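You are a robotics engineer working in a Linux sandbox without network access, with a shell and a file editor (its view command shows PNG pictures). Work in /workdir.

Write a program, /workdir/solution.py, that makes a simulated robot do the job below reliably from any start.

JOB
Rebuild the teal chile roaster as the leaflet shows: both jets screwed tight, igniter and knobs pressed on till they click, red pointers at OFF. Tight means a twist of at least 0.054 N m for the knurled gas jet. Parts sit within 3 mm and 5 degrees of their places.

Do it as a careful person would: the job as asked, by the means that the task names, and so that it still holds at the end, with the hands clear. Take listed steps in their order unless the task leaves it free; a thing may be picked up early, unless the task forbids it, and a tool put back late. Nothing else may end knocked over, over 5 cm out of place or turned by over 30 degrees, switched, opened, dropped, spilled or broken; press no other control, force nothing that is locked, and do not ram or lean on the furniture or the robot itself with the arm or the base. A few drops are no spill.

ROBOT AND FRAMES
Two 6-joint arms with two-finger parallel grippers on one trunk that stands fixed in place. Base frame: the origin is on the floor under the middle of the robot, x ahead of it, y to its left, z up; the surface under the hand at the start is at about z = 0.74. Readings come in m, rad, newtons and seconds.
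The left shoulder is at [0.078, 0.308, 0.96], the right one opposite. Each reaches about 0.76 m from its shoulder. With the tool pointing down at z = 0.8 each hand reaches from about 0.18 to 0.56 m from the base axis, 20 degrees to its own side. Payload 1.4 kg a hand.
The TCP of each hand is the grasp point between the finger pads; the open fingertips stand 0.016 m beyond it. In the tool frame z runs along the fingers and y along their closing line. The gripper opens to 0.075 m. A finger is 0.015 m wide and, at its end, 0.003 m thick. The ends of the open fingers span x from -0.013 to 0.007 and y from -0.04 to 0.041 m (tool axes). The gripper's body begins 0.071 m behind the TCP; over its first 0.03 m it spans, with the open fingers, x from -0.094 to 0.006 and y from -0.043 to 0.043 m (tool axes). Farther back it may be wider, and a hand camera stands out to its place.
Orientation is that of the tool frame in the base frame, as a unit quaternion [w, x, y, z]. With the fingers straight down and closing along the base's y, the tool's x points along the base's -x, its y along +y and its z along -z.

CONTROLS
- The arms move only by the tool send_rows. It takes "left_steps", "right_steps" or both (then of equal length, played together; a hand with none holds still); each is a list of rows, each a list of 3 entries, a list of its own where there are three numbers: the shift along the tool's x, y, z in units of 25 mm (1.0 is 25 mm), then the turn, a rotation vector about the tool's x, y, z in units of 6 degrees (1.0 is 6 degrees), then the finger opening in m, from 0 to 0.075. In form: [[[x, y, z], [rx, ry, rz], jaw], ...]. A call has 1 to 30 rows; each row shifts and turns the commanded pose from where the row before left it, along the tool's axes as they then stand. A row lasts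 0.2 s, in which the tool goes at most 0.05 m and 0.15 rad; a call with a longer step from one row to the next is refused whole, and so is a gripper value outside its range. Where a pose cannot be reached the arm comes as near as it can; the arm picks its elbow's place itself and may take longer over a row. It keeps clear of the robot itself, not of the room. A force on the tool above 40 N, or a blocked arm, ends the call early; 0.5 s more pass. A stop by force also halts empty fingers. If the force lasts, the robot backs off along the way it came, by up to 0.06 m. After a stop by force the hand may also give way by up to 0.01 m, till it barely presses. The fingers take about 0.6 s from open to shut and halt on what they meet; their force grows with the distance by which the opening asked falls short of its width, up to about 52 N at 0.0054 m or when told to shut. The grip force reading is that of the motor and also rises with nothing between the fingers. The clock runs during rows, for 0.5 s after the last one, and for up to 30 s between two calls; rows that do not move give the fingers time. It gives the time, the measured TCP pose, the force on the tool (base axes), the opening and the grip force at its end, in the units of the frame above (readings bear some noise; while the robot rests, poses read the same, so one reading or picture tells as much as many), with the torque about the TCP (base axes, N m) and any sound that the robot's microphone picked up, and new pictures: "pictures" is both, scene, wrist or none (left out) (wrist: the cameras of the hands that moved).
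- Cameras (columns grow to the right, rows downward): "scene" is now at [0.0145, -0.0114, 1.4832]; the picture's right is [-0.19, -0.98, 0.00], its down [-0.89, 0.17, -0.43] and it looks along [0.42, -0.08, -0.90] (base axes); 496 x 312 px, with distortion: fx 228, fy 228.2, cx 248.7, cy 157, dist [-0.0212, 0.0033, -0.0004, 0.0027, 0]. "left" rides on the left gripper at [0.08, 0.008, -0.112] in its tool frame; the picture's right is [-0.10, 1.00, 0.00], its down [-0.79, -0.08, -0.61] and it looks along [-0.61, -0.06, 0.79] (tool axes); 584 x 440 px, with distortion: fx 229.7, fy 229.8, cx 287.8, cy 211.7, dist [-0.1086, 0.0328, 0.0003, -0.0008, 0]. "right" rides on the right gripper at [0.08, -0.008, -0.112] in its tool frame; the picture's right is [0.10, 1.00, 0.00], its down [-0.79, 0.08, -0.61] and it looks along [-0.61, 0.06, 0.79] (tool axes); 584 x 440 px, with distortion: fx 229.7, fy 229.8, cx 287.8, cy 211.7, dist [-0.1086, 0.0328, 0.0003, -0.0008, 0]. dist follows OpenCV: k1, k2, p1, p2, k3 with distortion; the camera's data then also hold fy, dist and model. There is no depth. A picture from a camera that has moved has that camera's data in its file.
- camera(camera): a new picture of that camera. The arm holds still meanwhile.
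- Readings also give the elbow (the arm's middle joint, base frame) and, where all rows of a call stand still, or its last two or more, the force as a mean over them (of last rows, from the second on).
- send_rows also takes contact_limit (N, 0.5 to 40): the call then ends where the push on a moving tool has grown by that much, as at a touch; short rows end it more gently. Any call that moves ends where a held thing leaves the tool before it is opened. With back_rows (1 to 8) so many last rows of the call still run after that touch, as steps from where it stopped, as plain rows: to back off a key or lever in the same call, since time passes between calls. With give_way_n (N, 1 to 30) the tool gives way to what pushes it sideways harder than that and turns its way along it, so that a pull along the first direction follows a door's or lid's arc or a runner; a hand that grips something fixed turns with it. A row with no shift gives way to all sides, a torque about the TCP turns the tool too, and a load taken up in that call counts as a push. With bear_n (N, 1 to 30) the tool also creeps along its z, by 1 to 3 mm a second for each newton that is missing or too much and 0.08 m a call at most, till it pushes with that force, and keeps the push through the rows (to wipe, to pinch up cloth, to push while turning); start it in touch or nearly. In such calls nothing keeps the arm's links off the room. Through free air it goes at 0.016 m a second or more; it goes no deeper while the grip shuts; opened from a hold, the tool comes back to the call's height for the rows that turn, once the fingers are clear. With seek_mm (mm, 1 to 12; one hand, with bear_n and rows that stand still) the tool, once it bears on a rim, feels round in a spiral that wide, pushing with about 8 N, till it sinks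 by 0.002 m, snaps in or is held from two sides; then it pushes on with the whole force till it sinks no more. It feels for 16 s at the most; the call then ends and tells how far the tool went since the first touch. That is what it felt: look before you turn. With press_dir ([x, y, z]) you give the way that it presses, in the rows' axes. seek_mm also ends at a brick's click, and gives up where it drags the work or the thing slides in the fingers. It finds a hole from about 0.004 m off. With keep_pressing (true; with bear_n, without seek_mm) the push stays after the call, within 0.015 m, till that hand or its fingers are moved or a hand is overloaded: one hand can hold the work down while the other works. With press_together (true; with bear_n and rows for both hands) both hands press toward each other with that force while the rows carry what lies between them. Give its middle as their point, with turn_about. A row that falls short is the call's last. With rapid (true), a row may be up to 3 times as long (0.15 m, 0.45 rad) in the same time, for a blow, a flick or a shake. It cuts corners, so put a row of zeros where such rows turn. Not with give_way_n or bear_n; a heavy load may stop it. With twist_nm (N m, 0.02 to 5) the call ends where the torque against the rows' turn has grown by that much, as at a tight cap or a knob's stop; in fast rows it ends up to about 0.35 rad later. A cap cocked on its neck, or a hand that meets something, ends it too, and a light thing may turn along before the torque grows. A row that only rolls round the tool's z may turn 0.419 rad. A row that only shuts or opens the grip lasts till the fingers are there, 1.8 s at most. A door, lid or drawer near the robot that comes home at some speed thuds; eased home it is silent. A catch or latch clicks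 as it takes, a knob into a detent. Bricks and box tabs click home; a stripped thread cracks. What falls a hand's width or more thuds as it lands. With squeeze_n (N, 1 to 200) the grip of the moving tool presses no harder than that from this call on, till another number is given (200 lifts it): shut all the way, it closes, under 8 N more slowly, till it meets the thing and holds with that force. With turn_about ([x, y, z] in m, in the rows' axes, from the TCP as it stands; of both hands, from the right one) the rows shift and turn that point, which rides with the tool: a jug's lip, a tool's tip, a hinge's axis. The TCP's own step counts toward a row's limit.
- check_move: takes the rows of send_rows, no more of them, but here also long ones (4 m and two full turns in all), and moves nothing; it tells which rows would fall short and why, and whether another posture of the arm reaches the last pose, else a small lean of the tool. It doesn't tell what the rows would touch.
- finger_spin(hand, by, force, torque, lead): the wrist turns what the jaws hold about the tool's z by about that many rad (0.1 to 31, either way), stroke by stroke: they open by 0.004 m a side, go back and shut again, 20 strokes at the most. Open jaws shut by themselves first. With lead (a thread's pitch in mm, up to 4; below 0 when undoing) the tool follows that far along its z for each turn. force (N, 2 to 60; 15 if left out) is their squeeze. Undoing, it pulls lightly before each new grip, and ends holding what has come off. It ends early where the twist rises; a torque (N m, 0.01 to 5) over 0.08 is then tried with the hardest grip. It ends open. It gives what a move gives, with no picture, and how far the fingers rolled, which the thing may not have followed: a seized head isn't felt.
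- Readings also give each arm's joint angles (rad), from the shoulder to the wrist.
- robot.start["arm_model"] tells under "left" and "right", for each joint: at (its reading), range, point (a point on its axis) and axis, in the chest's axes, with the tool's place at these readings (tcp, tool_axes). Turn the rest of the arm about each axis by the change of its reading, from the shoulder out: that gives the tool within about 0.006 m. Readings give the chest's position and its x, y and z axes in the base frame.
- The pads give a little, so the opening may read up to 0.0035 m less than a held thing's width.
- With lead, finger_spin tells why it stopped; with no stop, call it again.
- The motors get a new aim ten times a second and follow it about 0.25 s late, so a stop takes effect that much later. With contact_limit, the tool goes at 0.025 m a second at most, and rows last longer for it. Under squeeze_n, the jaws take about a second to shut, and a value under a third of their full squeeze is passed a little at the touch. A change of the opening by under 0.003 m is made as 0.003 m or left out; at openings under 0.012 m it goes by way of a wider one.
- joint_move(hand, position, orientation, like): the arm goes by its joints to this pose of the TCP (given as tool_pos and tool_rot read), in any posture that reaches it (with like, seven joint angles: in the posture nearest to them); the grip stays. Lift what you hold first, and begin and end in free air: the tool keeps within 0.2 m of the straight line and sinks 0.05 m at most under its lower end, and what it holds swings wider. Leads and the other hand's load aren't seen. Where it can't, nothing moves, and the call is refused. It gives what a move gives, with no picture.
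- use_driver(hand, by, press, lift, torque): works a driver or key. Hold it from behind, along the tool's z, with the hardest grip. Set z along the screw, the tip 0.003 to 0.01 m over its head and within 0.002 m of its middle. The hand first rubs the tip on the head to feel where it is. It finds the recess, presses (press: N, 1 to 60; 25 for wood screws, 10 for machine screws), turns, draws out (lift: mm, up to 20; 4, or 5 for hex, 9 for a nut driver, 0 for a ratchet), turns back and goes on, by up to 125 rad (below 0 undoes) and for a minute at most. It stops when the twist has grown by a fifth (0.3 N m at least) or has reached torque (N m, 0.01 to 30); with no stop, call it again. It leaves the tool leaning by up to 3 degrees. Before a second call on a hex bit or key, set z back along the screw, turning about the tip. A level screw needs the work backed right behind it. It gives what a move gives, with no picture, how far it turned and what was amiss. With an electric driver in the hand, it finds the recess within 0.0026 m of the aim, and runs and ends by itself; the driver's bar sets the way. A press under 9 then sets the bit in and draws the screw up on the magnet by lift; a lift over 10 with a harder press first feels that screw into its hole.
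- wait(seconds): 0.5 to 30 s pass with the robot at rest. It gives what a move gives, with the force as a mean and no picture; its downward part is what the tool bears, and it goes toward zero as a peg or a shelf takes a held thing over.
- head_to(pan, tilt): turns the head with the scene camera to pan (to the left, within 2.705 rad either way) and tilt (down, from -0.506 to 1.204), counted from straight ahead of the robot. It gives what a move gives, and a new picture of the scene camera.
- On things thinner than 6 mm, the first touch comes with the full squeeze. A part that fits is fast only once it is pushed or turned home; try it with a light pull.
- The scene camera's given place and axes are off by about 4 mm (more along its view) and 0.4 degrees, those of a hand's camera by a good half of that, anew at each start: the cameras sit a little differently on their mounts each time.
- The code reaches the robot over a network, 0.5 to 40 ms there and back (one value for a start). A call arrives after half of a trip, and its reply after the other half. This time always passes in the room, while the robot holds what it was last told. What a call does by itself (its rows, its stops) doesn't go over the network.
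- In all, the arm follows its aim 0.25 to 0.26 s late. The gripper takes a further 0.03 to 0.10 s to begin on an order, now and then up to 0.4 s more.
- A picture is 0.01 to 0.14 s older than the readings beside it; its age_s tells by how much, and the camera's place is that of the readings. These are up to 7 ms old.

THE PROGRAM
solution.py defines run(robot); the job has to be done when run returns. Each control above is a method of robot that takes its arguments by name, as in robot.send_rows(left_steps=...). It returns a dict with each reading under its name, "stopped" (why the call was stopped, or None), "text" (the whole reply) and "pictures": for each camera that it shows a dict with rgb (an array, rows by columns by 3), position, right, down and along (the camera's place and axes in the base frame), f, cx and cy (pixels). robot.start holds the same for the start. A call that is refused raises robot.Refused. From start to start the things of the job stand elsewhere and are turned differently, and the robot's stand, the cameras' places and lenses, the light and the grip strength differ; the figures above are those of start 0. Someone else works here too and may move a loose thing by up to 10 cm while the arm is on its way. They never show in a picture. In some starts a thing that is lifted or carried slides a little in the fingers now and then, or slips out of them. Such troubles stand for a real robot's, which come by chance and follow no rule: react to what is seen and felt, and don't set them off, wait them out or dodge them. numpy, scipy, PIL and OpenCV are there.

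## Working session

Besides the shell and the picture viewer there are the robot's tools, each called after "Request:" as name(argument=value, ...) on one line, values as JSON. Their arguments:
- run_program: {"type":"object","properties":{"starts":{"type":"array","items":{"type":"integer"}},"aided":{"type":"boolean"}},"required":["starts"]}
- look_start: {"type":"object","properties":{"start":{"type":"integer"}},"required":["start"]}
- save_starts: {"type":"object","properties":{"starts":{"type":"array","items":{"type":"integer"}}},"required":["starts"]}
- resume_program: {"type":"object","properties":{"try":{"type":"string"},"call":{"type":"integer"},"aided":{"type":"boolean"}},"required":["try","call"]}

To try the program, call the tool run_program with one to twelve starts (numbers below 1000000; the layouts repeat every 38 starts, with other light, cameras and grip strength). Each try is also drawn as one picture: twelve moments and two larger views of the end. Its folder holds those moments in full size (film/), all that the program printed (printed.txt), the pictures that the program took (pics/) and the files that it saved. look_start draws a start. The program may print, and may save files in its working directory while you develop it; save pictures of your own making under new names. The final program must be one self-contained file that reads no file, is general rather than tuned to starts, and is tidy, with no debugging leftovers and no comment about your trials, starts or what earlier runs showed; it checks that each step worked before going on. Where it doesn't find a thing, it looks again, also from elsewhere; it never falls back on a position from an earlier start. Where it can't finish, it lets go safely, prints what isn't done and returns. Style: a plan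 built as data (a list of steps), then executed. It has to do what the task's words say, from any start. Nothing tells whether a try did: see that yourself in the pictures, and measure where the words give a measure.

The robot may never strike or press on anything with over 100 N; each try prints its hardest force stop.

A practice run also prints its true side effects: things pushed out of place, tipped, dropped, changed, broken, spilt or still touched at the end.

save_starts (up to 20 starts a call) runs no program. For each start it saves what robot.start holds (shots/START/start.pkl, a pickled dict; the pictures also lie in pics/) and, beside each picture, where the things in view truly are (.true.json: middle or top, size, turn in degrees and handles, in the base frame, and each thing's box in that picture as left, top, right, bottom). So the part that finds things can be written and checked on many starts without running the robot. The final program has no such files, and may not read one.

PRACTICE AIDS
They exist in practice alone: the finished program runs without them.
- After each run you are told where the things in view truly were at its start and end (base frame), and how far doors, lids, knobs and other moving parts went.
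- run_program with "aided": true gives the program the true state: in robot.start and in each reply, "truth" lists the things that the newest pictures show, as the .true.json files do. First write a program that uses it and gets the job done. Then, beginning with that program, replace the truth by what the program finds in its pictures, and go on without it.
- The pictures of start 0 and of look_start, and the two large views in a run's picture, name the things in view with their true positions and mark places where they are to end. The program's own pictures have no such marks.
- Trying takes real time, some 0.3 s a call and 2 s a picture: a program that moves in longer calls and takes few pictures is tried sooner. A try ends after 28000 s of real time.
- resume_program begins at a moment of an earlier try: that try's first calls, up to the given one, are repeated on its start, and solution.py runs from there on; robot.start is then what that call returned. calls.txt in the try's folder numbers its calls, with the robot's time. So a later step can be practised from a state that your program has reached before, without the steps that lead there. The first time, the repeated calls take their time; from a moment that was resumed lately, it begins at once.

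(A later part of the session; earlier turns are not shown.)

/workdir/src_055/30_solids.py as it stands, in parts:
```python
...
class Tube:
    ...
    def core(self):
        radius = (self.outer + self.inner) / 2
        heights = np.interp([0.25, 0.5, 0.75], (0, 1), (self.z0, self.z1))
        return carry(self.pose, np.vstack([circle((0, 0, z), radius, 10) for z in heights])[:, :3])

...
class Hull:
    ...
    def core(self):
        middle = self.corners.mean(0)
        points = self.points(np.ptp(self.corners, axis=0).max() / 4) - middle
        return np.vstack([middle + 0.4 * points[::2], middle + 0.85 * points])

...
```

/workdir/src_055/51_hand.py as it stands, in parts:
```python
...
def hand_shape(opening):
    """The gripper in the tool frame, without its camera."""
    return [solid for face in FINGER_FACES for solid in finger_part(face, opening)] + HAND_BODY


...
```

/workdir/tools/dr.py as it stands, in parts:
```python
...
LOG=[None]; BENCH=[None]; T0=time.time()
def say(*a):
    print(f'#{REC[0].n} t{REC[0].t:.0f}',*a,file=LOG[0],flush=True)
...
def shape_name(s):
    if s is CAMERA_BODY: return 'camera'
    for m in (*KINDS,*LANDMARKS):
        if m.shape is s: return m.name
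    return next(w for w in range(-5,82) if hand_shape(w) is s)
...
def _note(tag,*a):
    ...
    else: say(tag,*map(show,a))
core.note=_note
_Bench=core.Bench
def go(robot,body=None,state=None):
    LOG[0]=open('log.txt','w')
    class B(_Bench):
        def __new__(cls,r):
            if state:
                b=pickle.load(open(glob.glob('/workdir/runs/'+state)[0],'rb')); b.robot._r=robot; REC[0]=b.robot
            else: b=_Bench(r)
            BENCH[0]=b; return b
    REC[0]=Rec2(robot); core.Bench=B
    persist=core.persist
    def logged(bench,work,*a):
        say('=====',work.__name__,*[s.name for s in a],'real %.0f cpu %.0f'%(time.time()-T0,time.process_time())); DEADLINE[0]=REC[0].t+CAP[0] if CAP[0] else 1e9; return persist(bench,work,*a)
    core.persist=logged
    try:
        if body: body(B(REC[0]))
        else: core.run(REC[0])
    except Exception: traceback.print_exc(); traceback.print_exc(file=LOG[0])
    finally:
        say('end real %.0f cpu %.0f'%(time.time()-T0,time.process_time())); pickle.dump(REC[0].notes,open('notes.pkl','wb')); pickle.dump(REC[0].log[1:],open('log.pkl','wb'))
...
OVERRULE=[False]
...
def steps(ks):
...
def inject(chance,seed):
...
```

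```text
truly, at the start (base frame, m): chile roaster middle [0.573, 0.05, 0.779], turned -90.0 degrees; burner body middle [0.714, 0.255, 0.767], turned -100.0 degrees; large flame ring middle [0.696, 0.403, 0.753], turned -89.0 degrees; large flame cover middle [0.498, 0.415, 0.752], turned -90.0 degrees; small flame ring middle [0.51, 0.231, 0.753], turned -42.0 degrees; small flame cover middle [0.53, 0.305, 0.753], turned -90.0 degrees; pan support middle [0.464, -0.235, 0.784], turned -180.0 degrees; pan support middle [0.464, -0.275, 0.784], turned -180.0 degrees; pan support middle [0.464, -0.315, 0.784], turned -180.0 degrees; pan support middle [0.464, -0.355, 0.784], turned -180.0 degrees; roasting screen middle [0.624, -0.265, 0.758], turned -86.0 degrees; knurled gas jet middle [0.422, -0.135, 0.77], turned -90.0 degrees; knurled gas jet middle [0.468, -0.135, 0.77], turned -90.0 degrees; spark igniter middle [0.39, -0.222, 0.746], turned -113.0 degrees; gas knob middle [0.382, 0.245, 0.754], turned -53.0 degrees; gas knob middle [0.339, 0.35, 0.754], turned -158.0 degrees
truly, at the end (base frame, m): chile roaster middle [0.338, 0.053, 0.779], turned -85.0 degrees; burner body middle [0.714, 0.255, 0.767], turned -100.0 degrees; large flame ring middle [0.696, 0.403, 0.753], turned -89.0 degrees; large flame cover middle [0.498, 0.415, 0.752], turned -90.0 degrees; small flame ring middle [0.51, 0.231, 0.753], turned -42.0 degrees; small flame cover middle [0.53, 0.305, 0.753], turned -90.0 degrees; pan support middle [0.464, -0.235, 0.784], turned 180.0 degrees; pan support middle [0.464, -0.275, 0.784], turned 180.0 degrees; pan support middle [0.243, -0.028, 0.814], turned -37.0 degrees; pan support middle [0.31, -0.005, 0.864], turned -130.0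 degrees; roasting screen middle [0.624, -0.265, 0.758], turned -86.0 degrees; knurled gas jet middle [0.422, -0.135, 0.77], turned -90.0 degrees; knurled gas jet middle [0.468, -0.135, 0.77], turned -90.0 degrees; spark igniter middle [0.286, 0.048, 0.817], turned -79.0 degrees; gas knob middle [0.382, 0.245, 0.754], turned -53.0 degrees; gas knob middle [0.339, 0.35, 0.754], turned -158.0 degrees
"/workdir/tools/dr.py", line 117, in body
    core.persist(b,do_step,PLAN[k])
    ~~~~~~~~~~~~^^^^^^^^^^^^^^^^^^^
  File "/workdir/tools/dr.py", line 83, in logged
    say('=====',work.__name__,*[s.name for s in a],'real %.0f cpu %.0f'%(time.time()-T0,time.process_time())); DEADLINE[0]=REC[0].t+CAP[0] if CAP[0] else 1e9; return persist(bench,work,*a)
                                                                                                                                                                      ~~~~~~~^^^^^^^^^^^^^^^
  File "/workdir/tools/core.py", line 2612, in persist
    return work(bench, *arguments)
  File "/workdir/tools/core.py", line 2576, in do_step
    (deliver if bench.carrier else fetch)(bench, step)
    ~~~~~~~~~~~~~~~~~~~~~~~~~~~~~~~~~~~~~^^^^^^^^^^^^^
  File "/workdir/tools/core.py", line 2355, in deliver
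    if not seek(bench, arm, route.station) and not part.kind.steady:
           ~~~~^^^^^^^^^^^^^^^^^^^^^^^^^^^
  File "/workdir/tools/core.py", line 2259, in seek
    shot = take_aim(bench, arm, hand(kind.lift + 8), on_roaster)
  File "/workdir/tools/core.py", line 2214, in take_aim
    shot = measure_load(bench, arm)
  File "/workdir/tools/core.py", line 2186, in measure_load
    shot.landmarks += watch_load(bench, arm, 240, kind, (3, 0.1, 3), (0.1, 3, 0.1), (6, 4, 3, 2, 2))
                      ~~~~~~~~~~^^^^^^^^^^^^^^^^^^^^^^^^^^^^^^^^^^^^^^^^^^^^^^^^^^^^^^^^^^^^^^^^^^^^
  File "/workdir/tools/core.py", line 2176, in watch_load
    fit_load(arm, shot, *fitting)
    ~~~~~~~~^^^^^^^^^^^^^^^^^^^^^
  File "/workdir/tools/core.py", line 2154, in fit_load
    note("load " + kind.name, shot, kind, best, twist(inv(arm.pose) @ best.pose, arm.held))
    ~~~~^^^^^^^^^^^^^^^^^^^^^^^^^^^^^^^^^^^^^^^^^^^^^^^^^^^^^^^^^^^^^^^^^^^^^^^^^^^^^^^^^^^
  File "/workdir/tools/dr.py", line 63, in _note
    say(tag,*([] if tag.startswith('sight') else [fmt(fit.pose)]),'s%.2f n%d'%(fit.score,fit.count),*map(show,a[3:]),extra); keep(tag,shot,fit.pose)
                                                                                                                             ~~~~^^^^^^^^^^^^^^^^^^^
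  File "/workdir/tools/dr.py", line 45, in keep
    bodies=[(shape_name(s),p) for s,p in shot.bodies],pose=pose,truth=rec.truth,roaster=BENCH[0].roaster,width=[a.width for a in BENCH[0].arms]))
             ~~~~~~~~~~^^^
  File "/workdir/tools/dr.py", line 51, in shape_name
    return next(w for w in range(-5,82) if hand_shape(w) is s)
StopIteration

start 100: the program ran to its end; ended at 491 s after 258 calls; force stops 0; side effects: roaster support0 is still touched; picture: runs/055_start100/film.png
truly, at the start (base frame, m): chile roaster middle [0.554, -0.101, 0.779], turned -87.0 degrees; burner body middle [0.647, 0.121, 0.767], turned -90.0 degrees; large flame ring middle [0.647, 0.267, 0.753], turned -90.0 degrees; large flame cover middle [0.498, 0.265, 0.752], turned -90.0 degrees; small flame ring middle [0.342, 0.259, 0.747], turned -54.0 degrees; small flame cover middle [0.53, 0.155, 0.753], turned -90.0 degrees; pan support middle [0.468, -0.38, 0.784], turned 178.0 degrees; pan support middle [0.467, -0.42, 0.784], turned 178.0 degrees; pan support middle [0.466, -0.46, 0.784], turned 178.0 degrees; pan support middle [0.464, -0.5, 0.784], turned 178.0 degrees; roasting screen middle [0.623, -0.398, 0.758], turned -91.0 degrees; knurled gas jet middle [0.429, -0.279, 0.77], turned -92.0 degrees; spark igniter middle [0.4, -0.307, 0.746], turned -110.0 degrees; gas knob middle [0.485, 0.078, 0.76], turned -69.0 degrees; gas knob middle [0.445, 0.159, 0.76], turned -125.0 degrees; mill spindle middle [0.445, 0.398, 0.838], turned -90.0 degrees
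truly, at the end (base frame, m): chile roaster middle [0.34, -0.103, 0.779], turned -93.0 degrees; burner body middle [0.647, 0.121, 0.767], turned -90.0 degrees; large flame ring middle [0.647, 0.267, 0.753], turned -90.0 degrees; large flame cover middle [0.498, 0.265, 0.752], turned -90.0 degrees; small flame ring middle [0.342, 0.259, 0.747], turned -54.0 degrees; small flame cover middle [0.53, 0.155, 0.753], turned -90.0 degrees; pan support middle [0.414, -0.166, 0.865], turned -49.0 degrees; pan support middle [0.472, -0.423, 0.784], turned 176.0 degrees; pan support middle [0.469, -0.463, 0.784], turned 176.0 degrees; pan support middle [0.466, -0.503, 0.784], turned 176.0 degrees; roasting screen middle [0.623, -0.398, 0.758], turned -91.0 degrees; knurled gas jet middle [0.487, -0.284, 0.77], turned -94.0 degrees; spark igniter middle [0.288, -0.1, 0.817], turned -105.0 degrees; gas knob middle [0.485, 0.078, 0.76], turned -69.0 degrees; gas knob middle [0.445, 0.159, 0.76], turned -125.0 degrees; parts stand middle [0.456, -0.392, 0.751], turned -94.0 degrees
"/workdir/tools/dr.py", line 117, in body
    core.persist(b,do_step,PLAN[k])
    ~~~~~~~~~~~~^^^^^^^^^^^^^^^^^^^
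  File "/workdir/tools/dr.py", line 83, in logged
    say('=====',work.__name__,*[s.name for s in a],'real %.0f cpu %.0f'%(time.time()-T0,time.process_time())); DEADLINE[0]=REC[0].t+CAP[0] if CAP[0] else 1e9; return persist(bench,work,*a)
                                                                                                                                                                      ~~~~~~~^^^^^^^^^^^^^^^
  File "/workdir/tools/core.py", line 2612, in persist
    return work(bench, *arguments)
  File "/workdir/tools/core.py", line 2576, in do_step
    (deliver if bench.carrier else fetch)(bench, step)
    ~~~~~~~~~~~~~~~~~~~~~~~~~~~~~~~~~~~~~^^^^^^^^^^^^^
  File "/workdir/tools/core.py", line 2355, in deliver
    if not seek(bench, arm, route.station) and not part.kind.steady:
           ~~~~^^^^^^^^^^^^^^^^^^^^^^^^^^^
  File "/workdir/tools/core.py", line 2259, in seek
    shot = take_aim(bench, arm, hand(kind.lift + 8), on_roaster)
  File "/workdir/tools/core.py", line 2214, in take_aim
    shot = measure_load(bench, arm)
  File "/workdir/tools/core.py", line 2186, in measure_load
    shot.landmarks += watch_load(bench, arm, 240, kind, (3, 0.1, 3), (0.1, 3, 0.1), (6, 4, 3, 2, 2))
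                      ~~~~~~~~~~^^^^^^^^^^^^^^^^^^^^^^^^^^^^^^^^^^^^^^^^^^^^^^^^^^^^^^^^^^^^^^^^^^^^
  File "/workdir/tools/core.py", line 2176, in watch_load
    fit_load(arm, shot, *fitting)
    ~~~~~~~~^^^^^^^^^^^^^^^^^^^^^
  File "/workdir/tools/core.py", line 2154, in fit_load
    note("load " + kind.name, shot, kind, best, twist(inv(arm.pose) @ best.pose, arm.held))
    ~~~~^^^^^^^^^^^^^^^^^^^^^^^^^^^^^^^^^^^^^^^^^^^^^^^^^^^^^^^^^^^^^^^^^^^^^^^^^^^^^^^^^^^
  File "/workdir/tools/dr.py", line 63, in _note
    say(tag,*([] if tag.startswith('sight') else [fmt(fit.pose)]),'s%.2f n%d'%(fit.score,fit.count),*map(show,a[3:]),extra); keep(tag,shot,fit.pose)
                                                                                                                             ~~~~^^^^^^^^^^^^^^^^^^^
  File "/workdir/tools/dr.py", line 45, in keep
    bodies=[(shape_name(s),p) for s,p in shot.bodies],pose=pose,truth=rec.truth,roaster=BENCH[0].roaster,width=[a.width for a in BENCH[0].arms]))
             ~~~~~~~~~~^^^
  File "/workdir/tools/dr.py", line 51, in shape_name
    return next(w for w in range(-5,82) if hand_shape(w) is s)
StopIteration

start 101: the program ran to its end; ended at 393 s after 229 calls; force stops 0; side effects: roaster support2 is still touched; picture: runs/055_start101/film.png
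truly, at the start (base frame, m): chile roaster middle [0.539, 0.094, 0.779], turned -88.0 degrees; burner body middle [0.707, 0.326, 0.767], turned 176.0 degrees; large flame ring middle [0.68, 0.459, 0.753], turned 2.0 degrees; large flame cover middle [0.401, 0.472, 0.751], turned -169.0 degrees; small flame ring middle [0.536, 0.327, 0.753], turned 45.0 degrees; small flame cover middle [0.519, 0.496, 0.753], turned 148.0 degrees; pan support middle [0.464, -0.185, 0.784], turned -180.0 degrees; pan support middle [0.464, -0.225, 0.784], turned -180.0 degrees; pan support middle [0.464, -0.265, 0.784], turned -180.0 degrees; pan support middle [0.464, -0.305, 0.784], turned -180.0 degrees; roasting screen middle [0.617, -0.2, 0.758], turned -90.0 degrees; knurled gas jet middle [0.422, -0.085, 0.77], turned -90.0 degrees; knurled gas jet middle [0.468, -0.085, 0.77], turned -90.0 degrees; spark igniter middle [0.39, -0.124, 0.746], turned -92.0 degrees; gas knob middle [0.414, 0.292, 0.76], turned 117.0 degrees; gas knob middle [0.445, 0.359, 0.76], turned -125.0 degrees
truly, at the end (base frame, m): chile roaster middle [0.339, 0.1, 0.779], turned -82.0 degrees; large flame ring middle [0.68, 0.459, 0.753], turned 2.0 degrees; large flame cover middle [0.401, 0.472, 0.751], turned -169.0 degrees; pan support middle [0.464, -0.185, 0.784], turned 180.0 degrees; pan support middle [0.464, -0.225, 0.784], turned 180.0 degrees; pan support middle [0.312, 0.037, 0.88], turned -128.0 degrees; pan support middle [0.464, -0.305, 0.784], turned 180.0 degrees; roasting screen middle [0.617, -0.2, 0.758], turned -90.0 degrees; knurled gas jet middle [0.422, -0.085, 0.77], turned -90.0 degrees; knurled gas jet middle [0.468, -0.085, 0.77], turned -90.0 degrees; spark igniter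 middle [0.287, 0.093, 0.817], turned -39.0 degrees; gas knob middle [0.414, 0.292, 0.76], turned 117.0 degrees; parts stand middle [0.445, -0.195, 0.751], turned -90.0 degrees; burner board middle [0.56, 0.395, 0.743], turned -90.0 degrees
Traceback (most recent call last):
  File "/workdir/tools/dr.py", line 86, in go
    if body: body(B(REC[0]))
             ~~~~^^^^^^^^^^^
  File "/workdir/tools/dr.py", line 117, in body
    core.persist(b,do_step,PLAN[k])
    ~~~~~~~~~~~~^^^^^^^^^^^^^^^^^^^
  File "/workdir/tools/dr.py", line 83, in logged
    say('=====',work.__name__,*[s.name for s in a],'real %.0f cpu %.0f'%(time.time()-T0,time.process_time())); DEADLINE[0]=REC[0].t+CAP[0] if CAP[0] else 1e9; return persist(bench,work,*a)
                                                                                                                                                                      ~~~~~~~^^^^^^^^^^^^^^^
  File "/workdir/tools/core.py", line 2611, in persist
    recover(bench, trouble)
    ~~~~~~~^^^^^^^^^^^^^^^^
  File "/workdir/tools/core.py", line 2596, in recover
    measure_load(bench, arm)
    ~~~~~~~~~~~~^^^^^^^^^^^^
  File "/workdir/tools/core.py", line 2186, in measure_load
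    shot.landmarks += watch_load(bench, arm, 240, kind, (3, 0.1, 3), (0.1, 3, 0.1), (6, 4, 3, 2, 2))
                      ~~~~~~~~~~^^^^^^^^^^^^^^^^^^^^^^^^^^^^^^^^^^^^^^^^^^^^^^^^^^^^^^^^^^^^^^^^^^^^
  File "/workdir/tools/core.py", line 2176, in watch_load
    fit_load(arm, shot, *fitting)
    ~~~~~~~~^^^^^^^^^^^^^^^^^^^^^
  File "/workdir/tools/core.py", line 2154, in fit_load
    note("load " + kind.name, shot, kind, best, twist(inv(arm.pose) @ best.pose, arm.held))
    ~~~~^^^^^^^^^^^^^^^^^^^^^^^^^^^^^^^^^^^^^^^^^^^^^^^^^^^^^^^^^^^^^^^^^^^^^^^^^^^^^^^^^^^
  File "/workdir/tools/dr.py", line 63, in _note
    say(tag,*([] if tag.startswith('sight') else [fmt(fit.pose)]),'s%.2f n%d'%(fit.score,fit.count),*map(show,a[3:]),extra); keep(tag,shot,fit.pose)
                                                                                                                             ~~~~^^^^^^^^^^^^^^^^^^^
  File "/workdir/tools/dr.py", line 45, in keep
    bodies=[(shape_name(s),p) for s,p in shot.bodies],pose=pose,truth=rec.truth,roaster=BENCH[0].roaster,width=[a.width for a in BENCH[0].arms]))
             ~~~~~~~~~~^^^
  File "/workdir/tools/dr.py", line 51, in shape_name
    return next(w for w in range(-5,82) if hand_shape(w) is s)
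StopIteration

start 102: the program ran to its end; ended at 452 s after 265 calls; force stops 0; side effects: roaster support3 is still touched; picture: runs/055_start102/film.png
truly, at the start (base frame, m): chile roaster middle [0.623, 0.102, 0.779], turned -88.0 degrees; burner body middle [0.697, 0.321, 0.767], turned -90.0 degrees; large flame ring middle [0.697, 0.467, 0.753], turned -90.0 degrees; large flame cover middle [0.548, 0.465, 0.752], turned -90.0 degrees; small flame ring middle [0.58, 0.283, 0.753], turned -90.0 degrees; small flame cover middle [0.58, 0.355, 0.753], turned -90.0 degrees; pan support middle [0.514, -0.185, 0.784], turned -180.0 degrees; pan support middle [0.514, -0.225, 0.784], turned -180.0 degrees; pan support middle [0.514, -0.265, 0.784], turned -180.0 degrees; pan support middle [0.514, -0.305, 0.784], turned -180.0 degrees; roasting screen middle [0.669, -0.201, 0.758], turned -89.0 degrees; knurled gas jet middle [0.472, -0.085, 0.77], turned -90.0 degrees; knurled gas jet middle [0.518, -0.085, 0.77], turned -90.0 degrees; spark igniter middle [0.441, -0.16, 0.746], turned -105.0 degrees; gas knob middle [0.448, 0.285, 0.758], turned 66.0 degrees; gas knob middle [0.405, 0.391, 0.754], turned -112.0 degrees
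truly, at the end (base frame, m): chile roaster middle [0.337, 0.113, 0.779], turned -81.0 degrees; burner body middle [0.697, 0.321, 0.767], turned -90.0 degrees; large flame ring middle [0.697, 0.467, 0.753], turned -90.0 degrees; large flame cover middle [0.548, 0.465, 0.752], turned -90.0 degrees; small flame ring middle [0.58, 0.283, 0.753], turned -90.0 degrees; small flame cover middle [0.58, 0.355, 0.753], turned -90.0 degrees; pan support middle [0.514, -0.185, 0.784], turned -180.0 degrees; pan support middle [0.302, 0.044, 0.879], turned -125.0 degrees; roasting screen middle [0.669, -0.201, 0.758], turned -89.0 degrees; knurled gas jet middle [0.472, -0.085, 0.77], turned -90.0 degrees; knurled gas jet middle [0.518, -0.085, 0.77], turned -90.0 degrees; spark igniter middle [0.285, 0.104, 0.817], turned -124.0 degrees; gas knob middle [0.448, 0.285, 0.758], turned 66.0 degrees; gas knob middle [0.405, 0.391, 0.754], turned -112.0 degrees; parts stand middle [0.495, -0.195, 0.751], turned -90.0 degrees; mill spindle middle [0.495, 0.598, 0.838], turned -90.0 degrees
Traceback (most recent call last):
  File "/workdir/tools/dr.py", line 86, in go
    if body: body(B(REC[0]))
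             ~~~~^^^^^^^^^^^
  File "/workdir/tools/dr.py", line 117, in body
    core.persist(b,do_step,PLAN[k])
    ~~~~~~~~~~~~^^^^^^^^^^^^^^^^^^^
  File "/workdir/tools/dr.py", line 83, in logged
    say('=====',work.__name__,*[s.name for s in a],'real %.0f cpu %.0f'%(time.time()-T0,time.process_time())); DEADLINE[0]=REC[0].t+CAP[0] if CAP[0] else 1e9; return persist(bench,work,*a)
                                                                                                                                                                      ~~~~~~~^^^^^^^^^^^^^^^
  File "/workdir/tools/core.py", line 2611, in persist
    recover(bench, trouble)
    ~~~~~~~^^^^^^^^^^^^^^^^
  File "/workdir/tools/core.py", line 2596, in recover
    measure_load(bench, arm)
    ~~~~~~~~~~~~^^^^^^^^^^^^
  File "/workdir/tools/core.py", line 2186, in measure_load
    shot.landmarks += watch_load(bench, arm, 240, kind, (3, 0.1, 3), (0.1, 3, 0.1), (6, 4, 3, 2, 2))
                      ~~~~~~~~~~^^^^^^^^^^^^^^^^^^^^^^^^^^^^^^^^^^^^^^^^^^^^^^^^^^^^^^^^^^^^^^^^^^^^
  File "/workdir/tools/core.py", line 2176, in watch_load
    fit_load(arm, shot, *fitting)
    ~~~~~~~~^^^^^^^^^^^^^^^^^^^^^
  File "/workdir/tools/core.py", line 2154, in fit_load
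    note("load " + kind.name, shot, kind, best, twist(inv(arm.pose) @ best.pose, arm.held))
    ~~~~^^^^^^^^^^^^^^^^^^^^^^^^^^^^^^^^^^^^^^^^^^^^^^^^^^^^^^^^^^^^^^^^^^^^^^^^^^^^^^^^^^^
  File "/workdir/tools/dr.py", line 63, in _note
    say(tag,*([] if tag.startswith('sight') else [fmt(fit.pose)]),'s%.2f n%d'%(fit.score,fit.count),*map(show,a[3:]),extra); keep(tag,shot,fit.pose)
                                                                                                                             ~~~~^^^^^^^^^^^^^^^^^^^
  File "/workdir/tools/dr.py", line 45, in keep
    bodies=[(shape_name(s),p) for s,p in shot.bodies],pose=pose,truth=rec.truth,roaster=BENCH[0].roaster,width=[a.width for a in BENCH[0].arms]))
             ~~~~~~~~~~^^^
  File "/workdir/tools/dr.py", line 51, in shape_name
    return next(w for w in range(-5,82) if hand_shape(w) is s)
StopIteration

start 108: the program ran to its end; ended at 513 s after 280 calls; force stops 0; side effects: roaster support3 is still touched; picture: runs/055_start108/film.png
truly, at the start (base frame, m): chile roaster middle [0.573, 0.05, 0.779], turned -90.0 degrees; burner body middle [0.657, 0.265, 0.767], turned 25.0 degrees; large flame ring middle [0.7, 0.423, 0.753], turned -176.0 degrees; large flame cover middle [0.498, 0.415, 0.752], turned -90.0 degrees; small flame ring middle [0.391, 0.395, 0.75], turned -7.0 degrees; small flame cover middle [0.515, 0.288, 0.753], turned -142.0 degrees; pan support middle [0.464, -0.235, 0.784], turned -180.0 degrees; pan support middle [0.464, -0.275, 0.784], turned -180.0 degrees; pan support middle [0.464, -0.315, 0.784], turned -180.0 degrees; pan support middle [0.464, -0.355, 0.784], turned -180.0 degrees; roasting screen middle [0.622, -0.25, 0.758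], turned -90.0 degrees; knurled gas jet middle [0.422, -0.135, 0.77], turned -90.0 degrees; knurled gas jet middle [0.468, -0.135, 0.77], turned -90.0 degrees; gas knob middle [0.39, 0.254, 0.754], turned 118.0 degrees; gas knob middle [0.353, 0.321, 0.754], turned -77.0 degrees; parts stand middle [0.445, -0.245, 0.751], turned -90.0 degrees
truly, at the end (base frame, m): chile roaster middle [0.331, 0.055, 0.779], turned -83.0 degrees; burner body middle [0.657, 0.265, 0.767], turned 25.0 degrees; large flame ring middle [0.7, 0.423, 0.753], turned -176.0 degrees; large flame cover middle [0.498, 0.415, 0.752], turned -90.0 degrees; small flame ring middle [0.391, 0.395, 0.75], turned -7.0 degrees; small flame cover middle [0.515, 0.288, 0.753], turned -142.0 degrees; pan support middle [0.449, -0.192, 0.784], turned 175.0 degrees; pan support middle [0.446, -0.232, 0.784], turned 175.0 degrees; pan support middle [0.327, -0.014, 0.816], turned -129.0 degrees; pan support middle [0.325, -0.021, 0.856], turned -129.0 degrees; roasting screen middle [0.602, -0.297, 0.758], turned -90.0 degrees; knurled gas jet middle [0.415, -0.087, 0.77], turned -95.0 degrees; knurled gas jet middle [0.461, -0.091, 0.77], turned -94.0 degrees; spark igniter middle [0.279, 0.049, 0.817], turned -45.0 degrees; gas knob middle [0.39, 0.254, 0.754], turned 118.0 degrees; gas knob middle [0.353, 0.321, 0.754], turned -77.0 degrees
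"/workdir/tools/dr.py", line 117, in body
    core.persist(b,do_step,PLAN[k])
    ~~~~~~~~~~~~^^^^^^^^^^^^^^^^^^^
  File "/workdir/tools/dr.py", line 83, in logged
    say('=====',work.__name__,*[s.name for s in a],'real %.0f cpu %.0f'%(time.time()-T0,time.process_time())); DEADLINE[0]=REC[0].t+CAP[0] if CAP[0] else 1e9; return persist(bench,work,*a)
                                                                                                                                                                      ~~~~~~~^^^^^^^^^^^^^^^
  File "/workdir/tools/core.py", line 2612, in persist
    return work(bench, *arguments)
  File "/workdir/tools/core.py", line 2576, in do_step
    (deliver if bench.carrier else fetch)(bench, step)
    ~~~~~~~~~~~~~~~~~~~~~~~~~~~~~~~~~~~~~^^^^^^^^^^^^^
  File "/workdir/tools/core.py", line 2355, in deliver
    if not seek(bench, arm, route.station) and not part.kind.steady:
           ~~~~^^^^^^^^^^^^^^^^^^^^^^^^^^^
  File "/workdir/tools/core.py", line 2259, in seek
    shot = take_aim(bench, arm, hand(kind.lift + 8), on_roaster)
  File "/workdir/tools/core.py", line 2214, in take_aim
    shot = measure_load(bench, arm)
  File "/workdir/tools/core.py", line 2186, in measure_load
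    shot.landmarks += watch_load(bench, arm, 240, kind, (3, 0.1, 3), (0.1, 3, 0.1), (6, 4, 3, 2, 2))
                      ~~~~~~~~~~^^^^^^^^^^^^^^^^^^^^^^^^^^^^^^^^^^^^^^^^^^^^^^^^^^^^^^^^^^^^^^^^^^^^
  File "/workdir/tools/core.py", line 2176, in watch_load
    fit_load(arm, shot, *fitting)
    ~~~~~~~~^^^^^^^^^^^^^^^^^^^^^
  File "/workdir/tools/core.py", line 2154, in fit_load
    note("load " + kind.name, shot, kind, best, twist(inv(arm.pose) @ best.pose, arm.held))
    ~~~~^^^^^^^^^^^^^^^^^^^^^^^^^^^^^^^^^^^^^^^^^^^^^^^^^^^^^^^^^^^^^^^^^^^^^^^^^^^^^^^^^^^
  File "/workdir/tools/dr.py", line 63, in _note
    say(tag,*([] if tag.startswith('sight') else [fmt(fit.pose)]),'s%.2f n%d'%(fit.score,fit.count),*map(show,a[3:]),extra); keep(tag,shot,fit.pose)
                                                                                                                             ~~~~^^^^^^^^^^^^^^^^^^^
  File "/workdir/tools/dr.py", line 45, in keep
    bodies=[(shape_name(s),p) for s,p in shot.bodies],pose=pose,truth=rec.truth,roaster=BENCH[0].roaster,width=[a.width for a in BENCH[0].arms]))
             ~~~~~~~~~~^^^
  File "/workdir/tools/dr.py", line 51, in shape_name
    return next(w for w in range(-5,82) if hand_shape(w) is s)
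StopIteration
```

```bash
cd /workdir; python - <<'EOF'
s=open('tools/dr.py').read()
s=s.replace("bodies=[(shape_name(s),p) for s,p in shot.bodies]","bodies=[(shape_name(s),p) for s,p in shot.bodies if shape_name(s) is not None]")
s=s.replace("return next(w for w in range(-5,82) if hand_shape(w) is s)","return next((w for w in range(-5,82) if hand_shape(w) is s),None)")
s=s.replace("except Exception: traceback.print_exc(); traceback.print_exc(file=LOG[0])","except Exception as e: print('CRASH',repr(e)[:100]); traceback.print_exc(file=LOG[0])")
s=s.replace("core.note=_note","def _safe(*a):\n    try: _note(*a)\n    except Exception as e: say('NOTE FAILED',a[0],repr(e))\ncore.note=_safe")
open('tools/dr.py','w').write(s)
EOF
for s in 77 79 85 86 87 88 89 93 100 101 102 108; do echo "== $s"; grep -E "TROUBLE|=====.*(igniter|back left)|watched|lowered|INJECT|push.* 1$" runs/055_start$s/log.txt | cut -c1-150 | sed 's/===== do_step//' | head -24; done
```

```text
== 77
#104 t168  press in the igniter real 234 cpu 17
#134 t245 lowered (-0.3 0.0 0.1 | -0.0 0.1 -0.1) 0.09 w31.0 bend 2.27
#161 t297 watched (-1.1 0.1 -0.6 | -3.0 -3.3 0.0)
#168 t313 lowered (-1.1 1.1 0.2 | 0.3 0.2 0.3) 0.16 w10.9 bend 2.20
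#195 t366 push 20 (-2.0 -1.1 -4.3 | -0.1 0.6 -0.1) 1
#198 t369  put in the back left pan support real 534 cpu 36
== 79
#107 t185  press in the igniter real 263 cpu 13
#138 t258 lowered (2.2 -0.9 -0.5 | -0.9 -0.5 0.1) -0.50 w10.4 bend 1.66
#159 t290 push 16 (0.5 -0.4 -2.0 | -0.1 -0.2 -0.2) 1
#162 t293  put in the back left pan support real 414 cpu 20
#179 t329 INJECTED pan support (447.8 -394.7 809.4 | yaw -108.9 tilt 1.1) -> [ 427.1 -224.9  886. ]
#181 t331 TROUBLE the right arm stopped: the held thing left the tool (injected)
== 85
#69 t120  press in the igniter real 159 cpu 12
#121 t252 lowered (-0.1 -1.1 -0.1 | 0.0 0.0 0.1) -0.11 w30.9 bend 2.04
#150 t308 watched (0.4 1.5 -0.6 | -1.3 -0.2 0.1)
#158 t326 lowered (1.4 1.5 1.1 | 0.6 -0.6 -0.0) 1.05 w10.8 bend 1.75
#183 t375 push 20 (-3.0 0.6 -5.9 | 0.4 1.0 -0.3) 1
#186 t380  put in the back left pan support real 521 cpu 45
== 86
#111 t178  press in the igniter real 256 cpu 15
#147 t262 TROUBLE something is in the fingers' way
#214 t414 lowered (-1.5 -0.3 -0.3 | -0.1 0.5 -0.3) -0.29 w10.8 bend 2.29
#239 t461 TROUBLE GIVEN UP Overtime()
#250 t490 lowered (0.4 -0.9 -0.5 | -0.3 -0.4 -0.1) -0.46 w10.6 bend 2.28
#254 t497  put in the back left pan support real 654 cpu 75
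== 87
#107 t167  press in the igniter real 241 cpu 17
#161 t298 lowered (-0.4 1.4 -0.9 | 0.3 -0.1 -0.1) -0.87 w30.7 bend 2.13
#188 t349 watched (-0.8 4.8 -2.1 | -12.8 0.5 -0.2)
#188 t349 TROUBLE the igniter has turned in the fingers
#205 t379 watched (-0.8 -1.1 -1.1 | -1.8 0.7 -0.1)
#213 t398 lowered (-1.3 0.1 -0.2 | 0.0 0.3 0.2) -0.18 w10.2 bend 2.53
#235 t439 push 16 (-1.9 -0.8 -3.3 | -0.1 0.2 -0.2) 1
#238 t443  put in the back left pan support real 627 cpu 50
#248 t466 INJECTED pan support (437.7 -326.5 809.4 | yaw -38.8 tilt 0.8) -> [285.5  74.9 875.2]
#250 t467 TROUBLE the right arm stopped: the held thing left the tool (injected)
== 88
#107 t171  press in the igniter real 248 cpu 13
#120 t208 TROUBLE the igniter is not where it was
#155 t284 lowered (0.8 -0.3 -0.1 | 0.1 -0.3 0.1) -0.11 w10.8 bend 2.06
#177 t325 lowered (1.0 -0.1 -2.9 | 0.2 -0.3 -0.0) -2.94 w10.5 bend 1.51
#199 t359 push 16 (0.2 -0.6 -2.9 | -0.1 -0.1 -0.1) 1
#202 t363  put in the back left pan support real 534 cpu 42
== 89
#109 t180  press in the igniter real 255 cpu 14
#145 t264 watched (-0.7 3.8 -0.8 | -3.3 -0.7 0.0)
#152 t281 lowered (-0.0 -0.9 -1.8 | -0.5 0.1 -0.1) -1.80 w10.6 bend 2.42
#176 t328 push 16 (0.2 -0.2 -3.3 | -0.2 0.3 0.1) 1
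#179 t332  put in the back left pan support real 485 cpu 27
== 93
#106 t186  press in the igniter real 265 cpu 16
#141 t268 watched (-1.4 0.7 -2.9 | -1.4 -2.1 0.0)
#150 t289 lowered (-2.2 0.1 0.1 | -0.9 0.6 -0.1) 0.11 w10.6 bend 2.09
#173 t334 push 16 (-0.8 -0.4 -2.6 | 0.1 0.2 -0.2) 1
#176 t337  put in the back left pan support real 491 cpu 27
#186 t360 INJECTED pan support (436.7 -319.3 811.0 | yaw -66.7 tilt 0.7) -> [295.9 -17.9 871.2]
#188 t362 TROUBLE the right arm stopped: the held thing left the tool (injected)
== 100
#106 t177  press in the igniter real 249 cpu 13
#132 t246 lowered (-0.6 -0.4 -0.3 | -0.1 0.0 -0.1) -0.26 w30.9 bend 2.23
#158 t304 watched (0.1 0.1 1.1 | -0.6 -0.2 0.0)
#163 t317 lowered (1.4 -1.0 -1.6 | -0.4 -0.3 -0.5) -1.58 w10.5 bend 2.53
#185 t355 push 16 (-0.2 -1.1 -2.9 | -0.5 -0.1 0.0) 1
#188 t359  put in the back left pan support real 493 cpu 35
#197 t376 INJECTED pan support (450.2 -382.6 812.3 | yaw -49.3 tilt 0.9) -> [ 450.7 -317.2  890.7]
#199 t378 TROUBLE the right arm stopped: the held thing left the tool (injected)
== 101
#114 t191  press in the igniter real 272 cpu 14
#142 t259 lowered (0.9 -0.9 -1.0 | -0.1 -0.2 -0.1) -1.02 w31.0 bend 1.91
#164 t304 lowered (-0.6 -0.2 2.5 | 0.2 0.3 0.1) 2.47 w10.4 bend 1.41
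#187 t342 push 16 (0.0 0.5 -3.3 | 0.4 -0.2 -0.0) 1
#190 t346  put in the back left pan support real 487 cpu 31
#212 t379 TROUBLE the left arm stopped: stopped in row 12 (left hand): the arm was blocked (arm near the other arm); the commanded pose is now the mea
== 102
#144 t233  press in the igniter real 344 cpu 15
#170 t302 lowered (-0.4 -0.2 0.3 | -0.1 -0.0 0.0) 0.26 w31.3 bend 2.16
#198 t354 watched (0.4 -0.9 1.2 | -0.3 -1.3 0.0)
#204 t367 lowered (-0.4 -1.1 0.3 | -0.5 0.3 -0.3) 0.33 w10.9 bend 1.94
#226 t408 push 16 (0.1 0.7 -3.3 | 0.5 -0.2 -0.0) 1
#229 t411  put in the back left pan support real 583 cpu 34
#246 t439 TROUBLE the left arm stopped: stopped in row 12 (left hand): the arm was blocked (arm near the other arm); the commanded pose is now the mea
== 108
#111 t188  press in the igniter real 269 cpu 16
#145 t266 TROUBLE the igniter is not where it was
#174 t329 lowered (0.2 -0.0 0.3 | -0.1 -0.2 -0.1) 0.35 w30.5 bend 1.96
#198 t379 lowered (0.2 -0.5 -5.2 | -0.4 -0.1 0.0) -5.17 w10.5 bend 1.29
#221 t420 push 16 (-1.1 -0.8 -2.8 | 0.2 0.3 -0.2) 1
#224 t423  put in the back left pan support real 585 cpu 51
#234 t446 INJECTED pan support (442.5 -317.2 811.8 | yaw -1.8 tilt 0.2) -> [291.1 -10.1 882.1]
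#236 t448 TROUBLE the right arm stopped: the held thing left the tool (injected)
```

```bash
cd /workdir; awk '/=====.*igniter/,/=====.*back left/' runs/055_start86/log.txt | grep -v -E "sight|poised|reached" | cut -c1-200; echo; awk '/=====.*back left/,0' runs/055_start101/log.txt | grep -v -E "sight|poised|reached" | cut -c1-260 | head -12; tail -14 runs/055_start101/calls.txt | cut -c1-150
```

```text
#111 t178 ===== do_step press in the igniter real 256 cpu 15
#121 t200 study igniter (496.2 -263.0 745.9 | yaw 75.5 tilt 90.0) 1.70 | err [ 1.2 -0.5 -0.1] tilt 90
#121 t200 route 384.16 right (496.2 -263.0 745.9 | yaw 75.5 tilt 90.0) (499.8 -247.0 757.6 | yaw 154.7 tilt 0.0)
#121 t200 rake 17.80 (506.6 -236.8 762.9 | yaw 0.0 tilt 0.0) (8.0 0.1 0.0 | yaw 0.0 tilt 0.0)
#124 t215 again igniter (496.5 -264.8 746.1 | yaw 73.5 tilt 90.0) s0.67 n73 | err [ 2.1 -2.4  0.1] tilt 90
#131 t227 again igniter (507.9 -266.8 745.9 | yaw 73.4 tilt 89.9) s0.70 n74 | err [ 2.5 -0.5 -0.2] tilt 90
#140 t242 study igniter (508.2 -267.0 745.9 | yaw 75.6 tilt 90.0) 1.73 | err [ 2.1 -0.5 -0.1] tilt 90
#140 t242 route 64.38 right (508.2 -267.0 745.9 | yaw 75.6 tilt 90.0) (513.6 -251.4 757.6 | yaw 151.4 tilt 0.0)
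#143 t254 again igniter (507.9 -267.9 745.9 | yaw 74.6 tilt 90.0) s0.69 n75 | err [ 2.1 -1.5 -0.1] tilt 90
#147 t262 TROUBLE something is in the fingers' way
#158 t280 study igniter (508.3 -266.5 745.8 | yaw 74.9 tilt 89.9) 1.77 | err [ 2.4 -0.1 -0.2] tilt 90
#158 t280 route 99.13 right (508.3 -266.5 745.8 | yaw 74.9 tilt 89.9) (514.0 -251.1 757.5 | yaw 149.6 tilt 0.1)
#158 t280 rake 15.75 (512.7 -237.6 761.0 | yaw -135.1 tilt 10.0) (-5.6 5.7 0.0 | yaw 0.0 tilt 0.0)
#161 t294 again igniter (508.3 -266.6 746.1 | yaw 74.0 tilt 90.0) s0.81 n70 | err [ 2.7 -0.2  0.1] tilt 90
#168 t305 again igniter (499.4 -264.7 746.0 | yaw 79.8 tilt 90.0) s0.66 n70 | err [ 2.3 -0.9 -0. ] tilt 90
#177 t321 study igniter (498.6 -265.0 745.9 | yaw 78.8 tilt 90.0) 1.62 | err [ 1.7 -1.3 -0.1] tilt 90
#177 t321 route 221.54 right (498.6 -265.0 745.9 | yaw 78.8 tilt 90.0) (503.8 -250.5 759.5 | yaw -76.0 tilt 11.7)
#177 t321 rake 17.47 (507.4 -238.3 762.9 | yaw 0.0 tilt 0.0) (8.0 0.5 0.0 | yaw 0.0 tilt 0.0)
#180 t336 again igniter (498.0 -264.5 746.0 | yaw 76.9 tilt 90.0) s0.68 n73 | err [ 1.6 -0.9  0. ] tilt 90
#186 t345 again igniter (507.6 -265.7 745.9 | yaw 77.2 tilt 89.9) s0.78 n75 | err [ 2.2 -0.1 -0.1] tilt 90
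#195 t361 study igniter (507.6 -267.1 745.9 | yaw 78.0 tilt 89.9) 1.69 | err [ 2.  -1.4 -0.1] tilt 90
#195 t361 route 54.44 right (507.6 -267.1 745.9 | yaw 78.0 tilt 89.9) (510.4 -254.1 758.5 | yaw 77.9 tilt 9.9)
#198 t376 again igniter (508.1 -266.5 745.9 | yaw 78.3 tilt 89.9) s0.73 n70 | err [ 2.4 -0.8 -0.1] tilt 90
#201 t380 gripped 10.80 10.60 (0.3 0.1 0.9 | -0.1 -0.1 0.2)
#202 t382 station 50.96 False (300.0 -221.0 746.0 | yaw -90.0 tilt 90.0)
#206 t396 load igniter (299.4 -222.4 765.1 | yaw -90.1 tilt 89.4) s0.59 n46 (1.2 0.1 0.4 | 0.0 -0.6 0.1) | err [-0.6 -0.4 -0.8] tilt 90
#214 t414 lowered (-1.5 -0.3 -0.3 | -0.1 0.5 -0.3) -0.29 w10.8 bend 2.29
#217 t418 route 23.73 right (298.5 -221.2 746.0 | yaw -90.3 tilt 90.0) (298.3 -247.8 757.3 | yaw -90.3 tilt 30.0)
#220 t423 again igniter (299.5 -221.7 745.9 | yaw -90.5 tilt 90.0) s0.77 n62 | err [-0.6 -0.7 -0.1] tilt 90
#225 t432 gripped 10.80 10.60 (0.6 1.3 1.8 | 0.6 -0.2 -0.0)
#226 t434 station 18.86 True (287.9 -9.0 802.0 | yaw 86.7 tilt 0.0)
#230 t443 load igniter (261.2 -10.0 821.0 | yaw 85.9 tilt 0.3) s0.37 n42 (-1.5 0.0 -0.1 | -0.0 -0.4 0.1) | err [-1.8  2.1  1. ] rel [-1.1  1.1  1. ] true [-100.6   -3.5   20. ] tilt 1
#233 t446    ** check_move every row is in reach
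#237 t454 inspect igniter (287.6 -8.6 821.9 | yaw 86.4 tilt 1.9) s0.77 n27 | err [-0.9  2.7 -1.1] rel [-0.7  0.9 -1.1] true [-74.8  -0.7  23. ] tilt 1
#238 t454    ** check_move every row is in reach
#239 t461 TROUBLE GIVEN UP Overtime()
#241 t463 ===== stand_back real 617 cpu 74
#245 t478 load igniter (299.1 -223.1 765.5 | yaw -89.8 tilt 89.9) s0.65 n44 (0.4 -0.1 0.3 | 0.2 -0.2 -0.6) | err [ 0.1 -0.1  0.5] tilt 90
#250 t490 lowered (0.4 -0.9 -0.5 | -0.3 -0.4 -0.1) -0.46 w10.6 bend 2.28
#254 t497 ===== do_step put in the back left pan support real 654 cpu 75

#190 t346 ===== do_step put in the back left pan support real 487 cpu 31
#190 t346 route 30.05 right (444.2 -267.6 746.0 | yaw 0.7 tilt 0.0) (445.7 -267.6 786.0 | yaw -1.1 tilt 0.0)
#194 t355 again pan support (441.8 -268.2 745.9 | yaw 0.9 tilt 0.5) s0.99 n154 | err [-2.9 -3.2  0.4] tilt 0 dyaw 0.9
#200 t366 gripped 7.50 7.60 (0.1 0.3 0.0 | -0.1 -0.1 -0.2)
#201 t368 station 25.04 False (297.0 22.2 801.0 | yaw 53.1 tilt 0.0)
#205 t373    ** check_move left hand would fall short: row 16, 17, 18, 19, 20, 21, 22, 23, 24, 25, 26, 27, 28, 29, 30 (row 16: the arm would meet the other arm; short by 0.032 m and 0.157 rad; no clear posture reaches the last pose from here; it does with the 
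#206 t373    ** check_move left hand would fall short: row 18, 19, 20, 21, 22, 23, 24, 25, 26, 27, 28, 29, 30 (row 18: the arm would meet the other arm; short by 0.008 m and 0.052 rad; another posture of the arm reaches the last pose)
#207 t373    ** check_move left hand would fall short: row 19, 20, 21, 22, 23, 24, 25, 26, 27, 28, 29, 30 (row 19: the arm would meet the other arm; short by 0.011 m and 0.052 rad; another posture of the arm reaches the last pose)
#208 t373    ** check_move left hand would fall short: row 16, 17, 18, 19, 20, 21, 22, 23, 24, 25, 26, 27, 28, 29, 30 (row 16: the arm would meet the other arm; short by 0.021 m and 0.087 rad; no clear posture reaches the last pose from here; it does with the 
#209 t373    ** check_move left hand would fall short: row 27 (row 27: the arm would meet the robot's body; short by 0.008 m and 0.035 rad; no clear posture reaches the last pose from here; it does with the tool turned by [0.017, 0.227, -0.122] rad about the b
#210 t373    ** check_move left hand would fall short: row 18, 19, 20, 21, 22, 23, 24, 25, 26, 27, 28, 29, 30 (row 18: the arm would meet the other arm; short by 0.013 m and 0.07 rad; no clear posture reaches the last pose from here; it does with the tool turn
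#211 t373    ** check_move every row is in reach
216 382.2 s check_move
217 382.4 s check_move
218 382.6 s check_move
219 382.9 s check_move
220 383.1 s check_move
221 383.3 s check_move
222 383.6 s check_move
223 383.8 s check_move
224 384.0 s check_move
225 384.3 s check_move
226 388.2 s send_rows
227 389.0 s send_rows
228 389.0 s camera
229 393.0 s send_rows
```

```bash
cd /workdir; cat > solution.py <<'EOF'
import sys; sys.path.insert(0,'/workdir/tools')
from dr import *
def run(robot):
    core.PATIENCE=8; OVERRULE[0]=False; CAP[0]=300
    inject({**{k:0 for k in KINDS},SUPPORT:0.75},os.getcwd())
    go(robot,steps([8,10]))
EOF
python -c "import solution"
```

```text
(no output)
```

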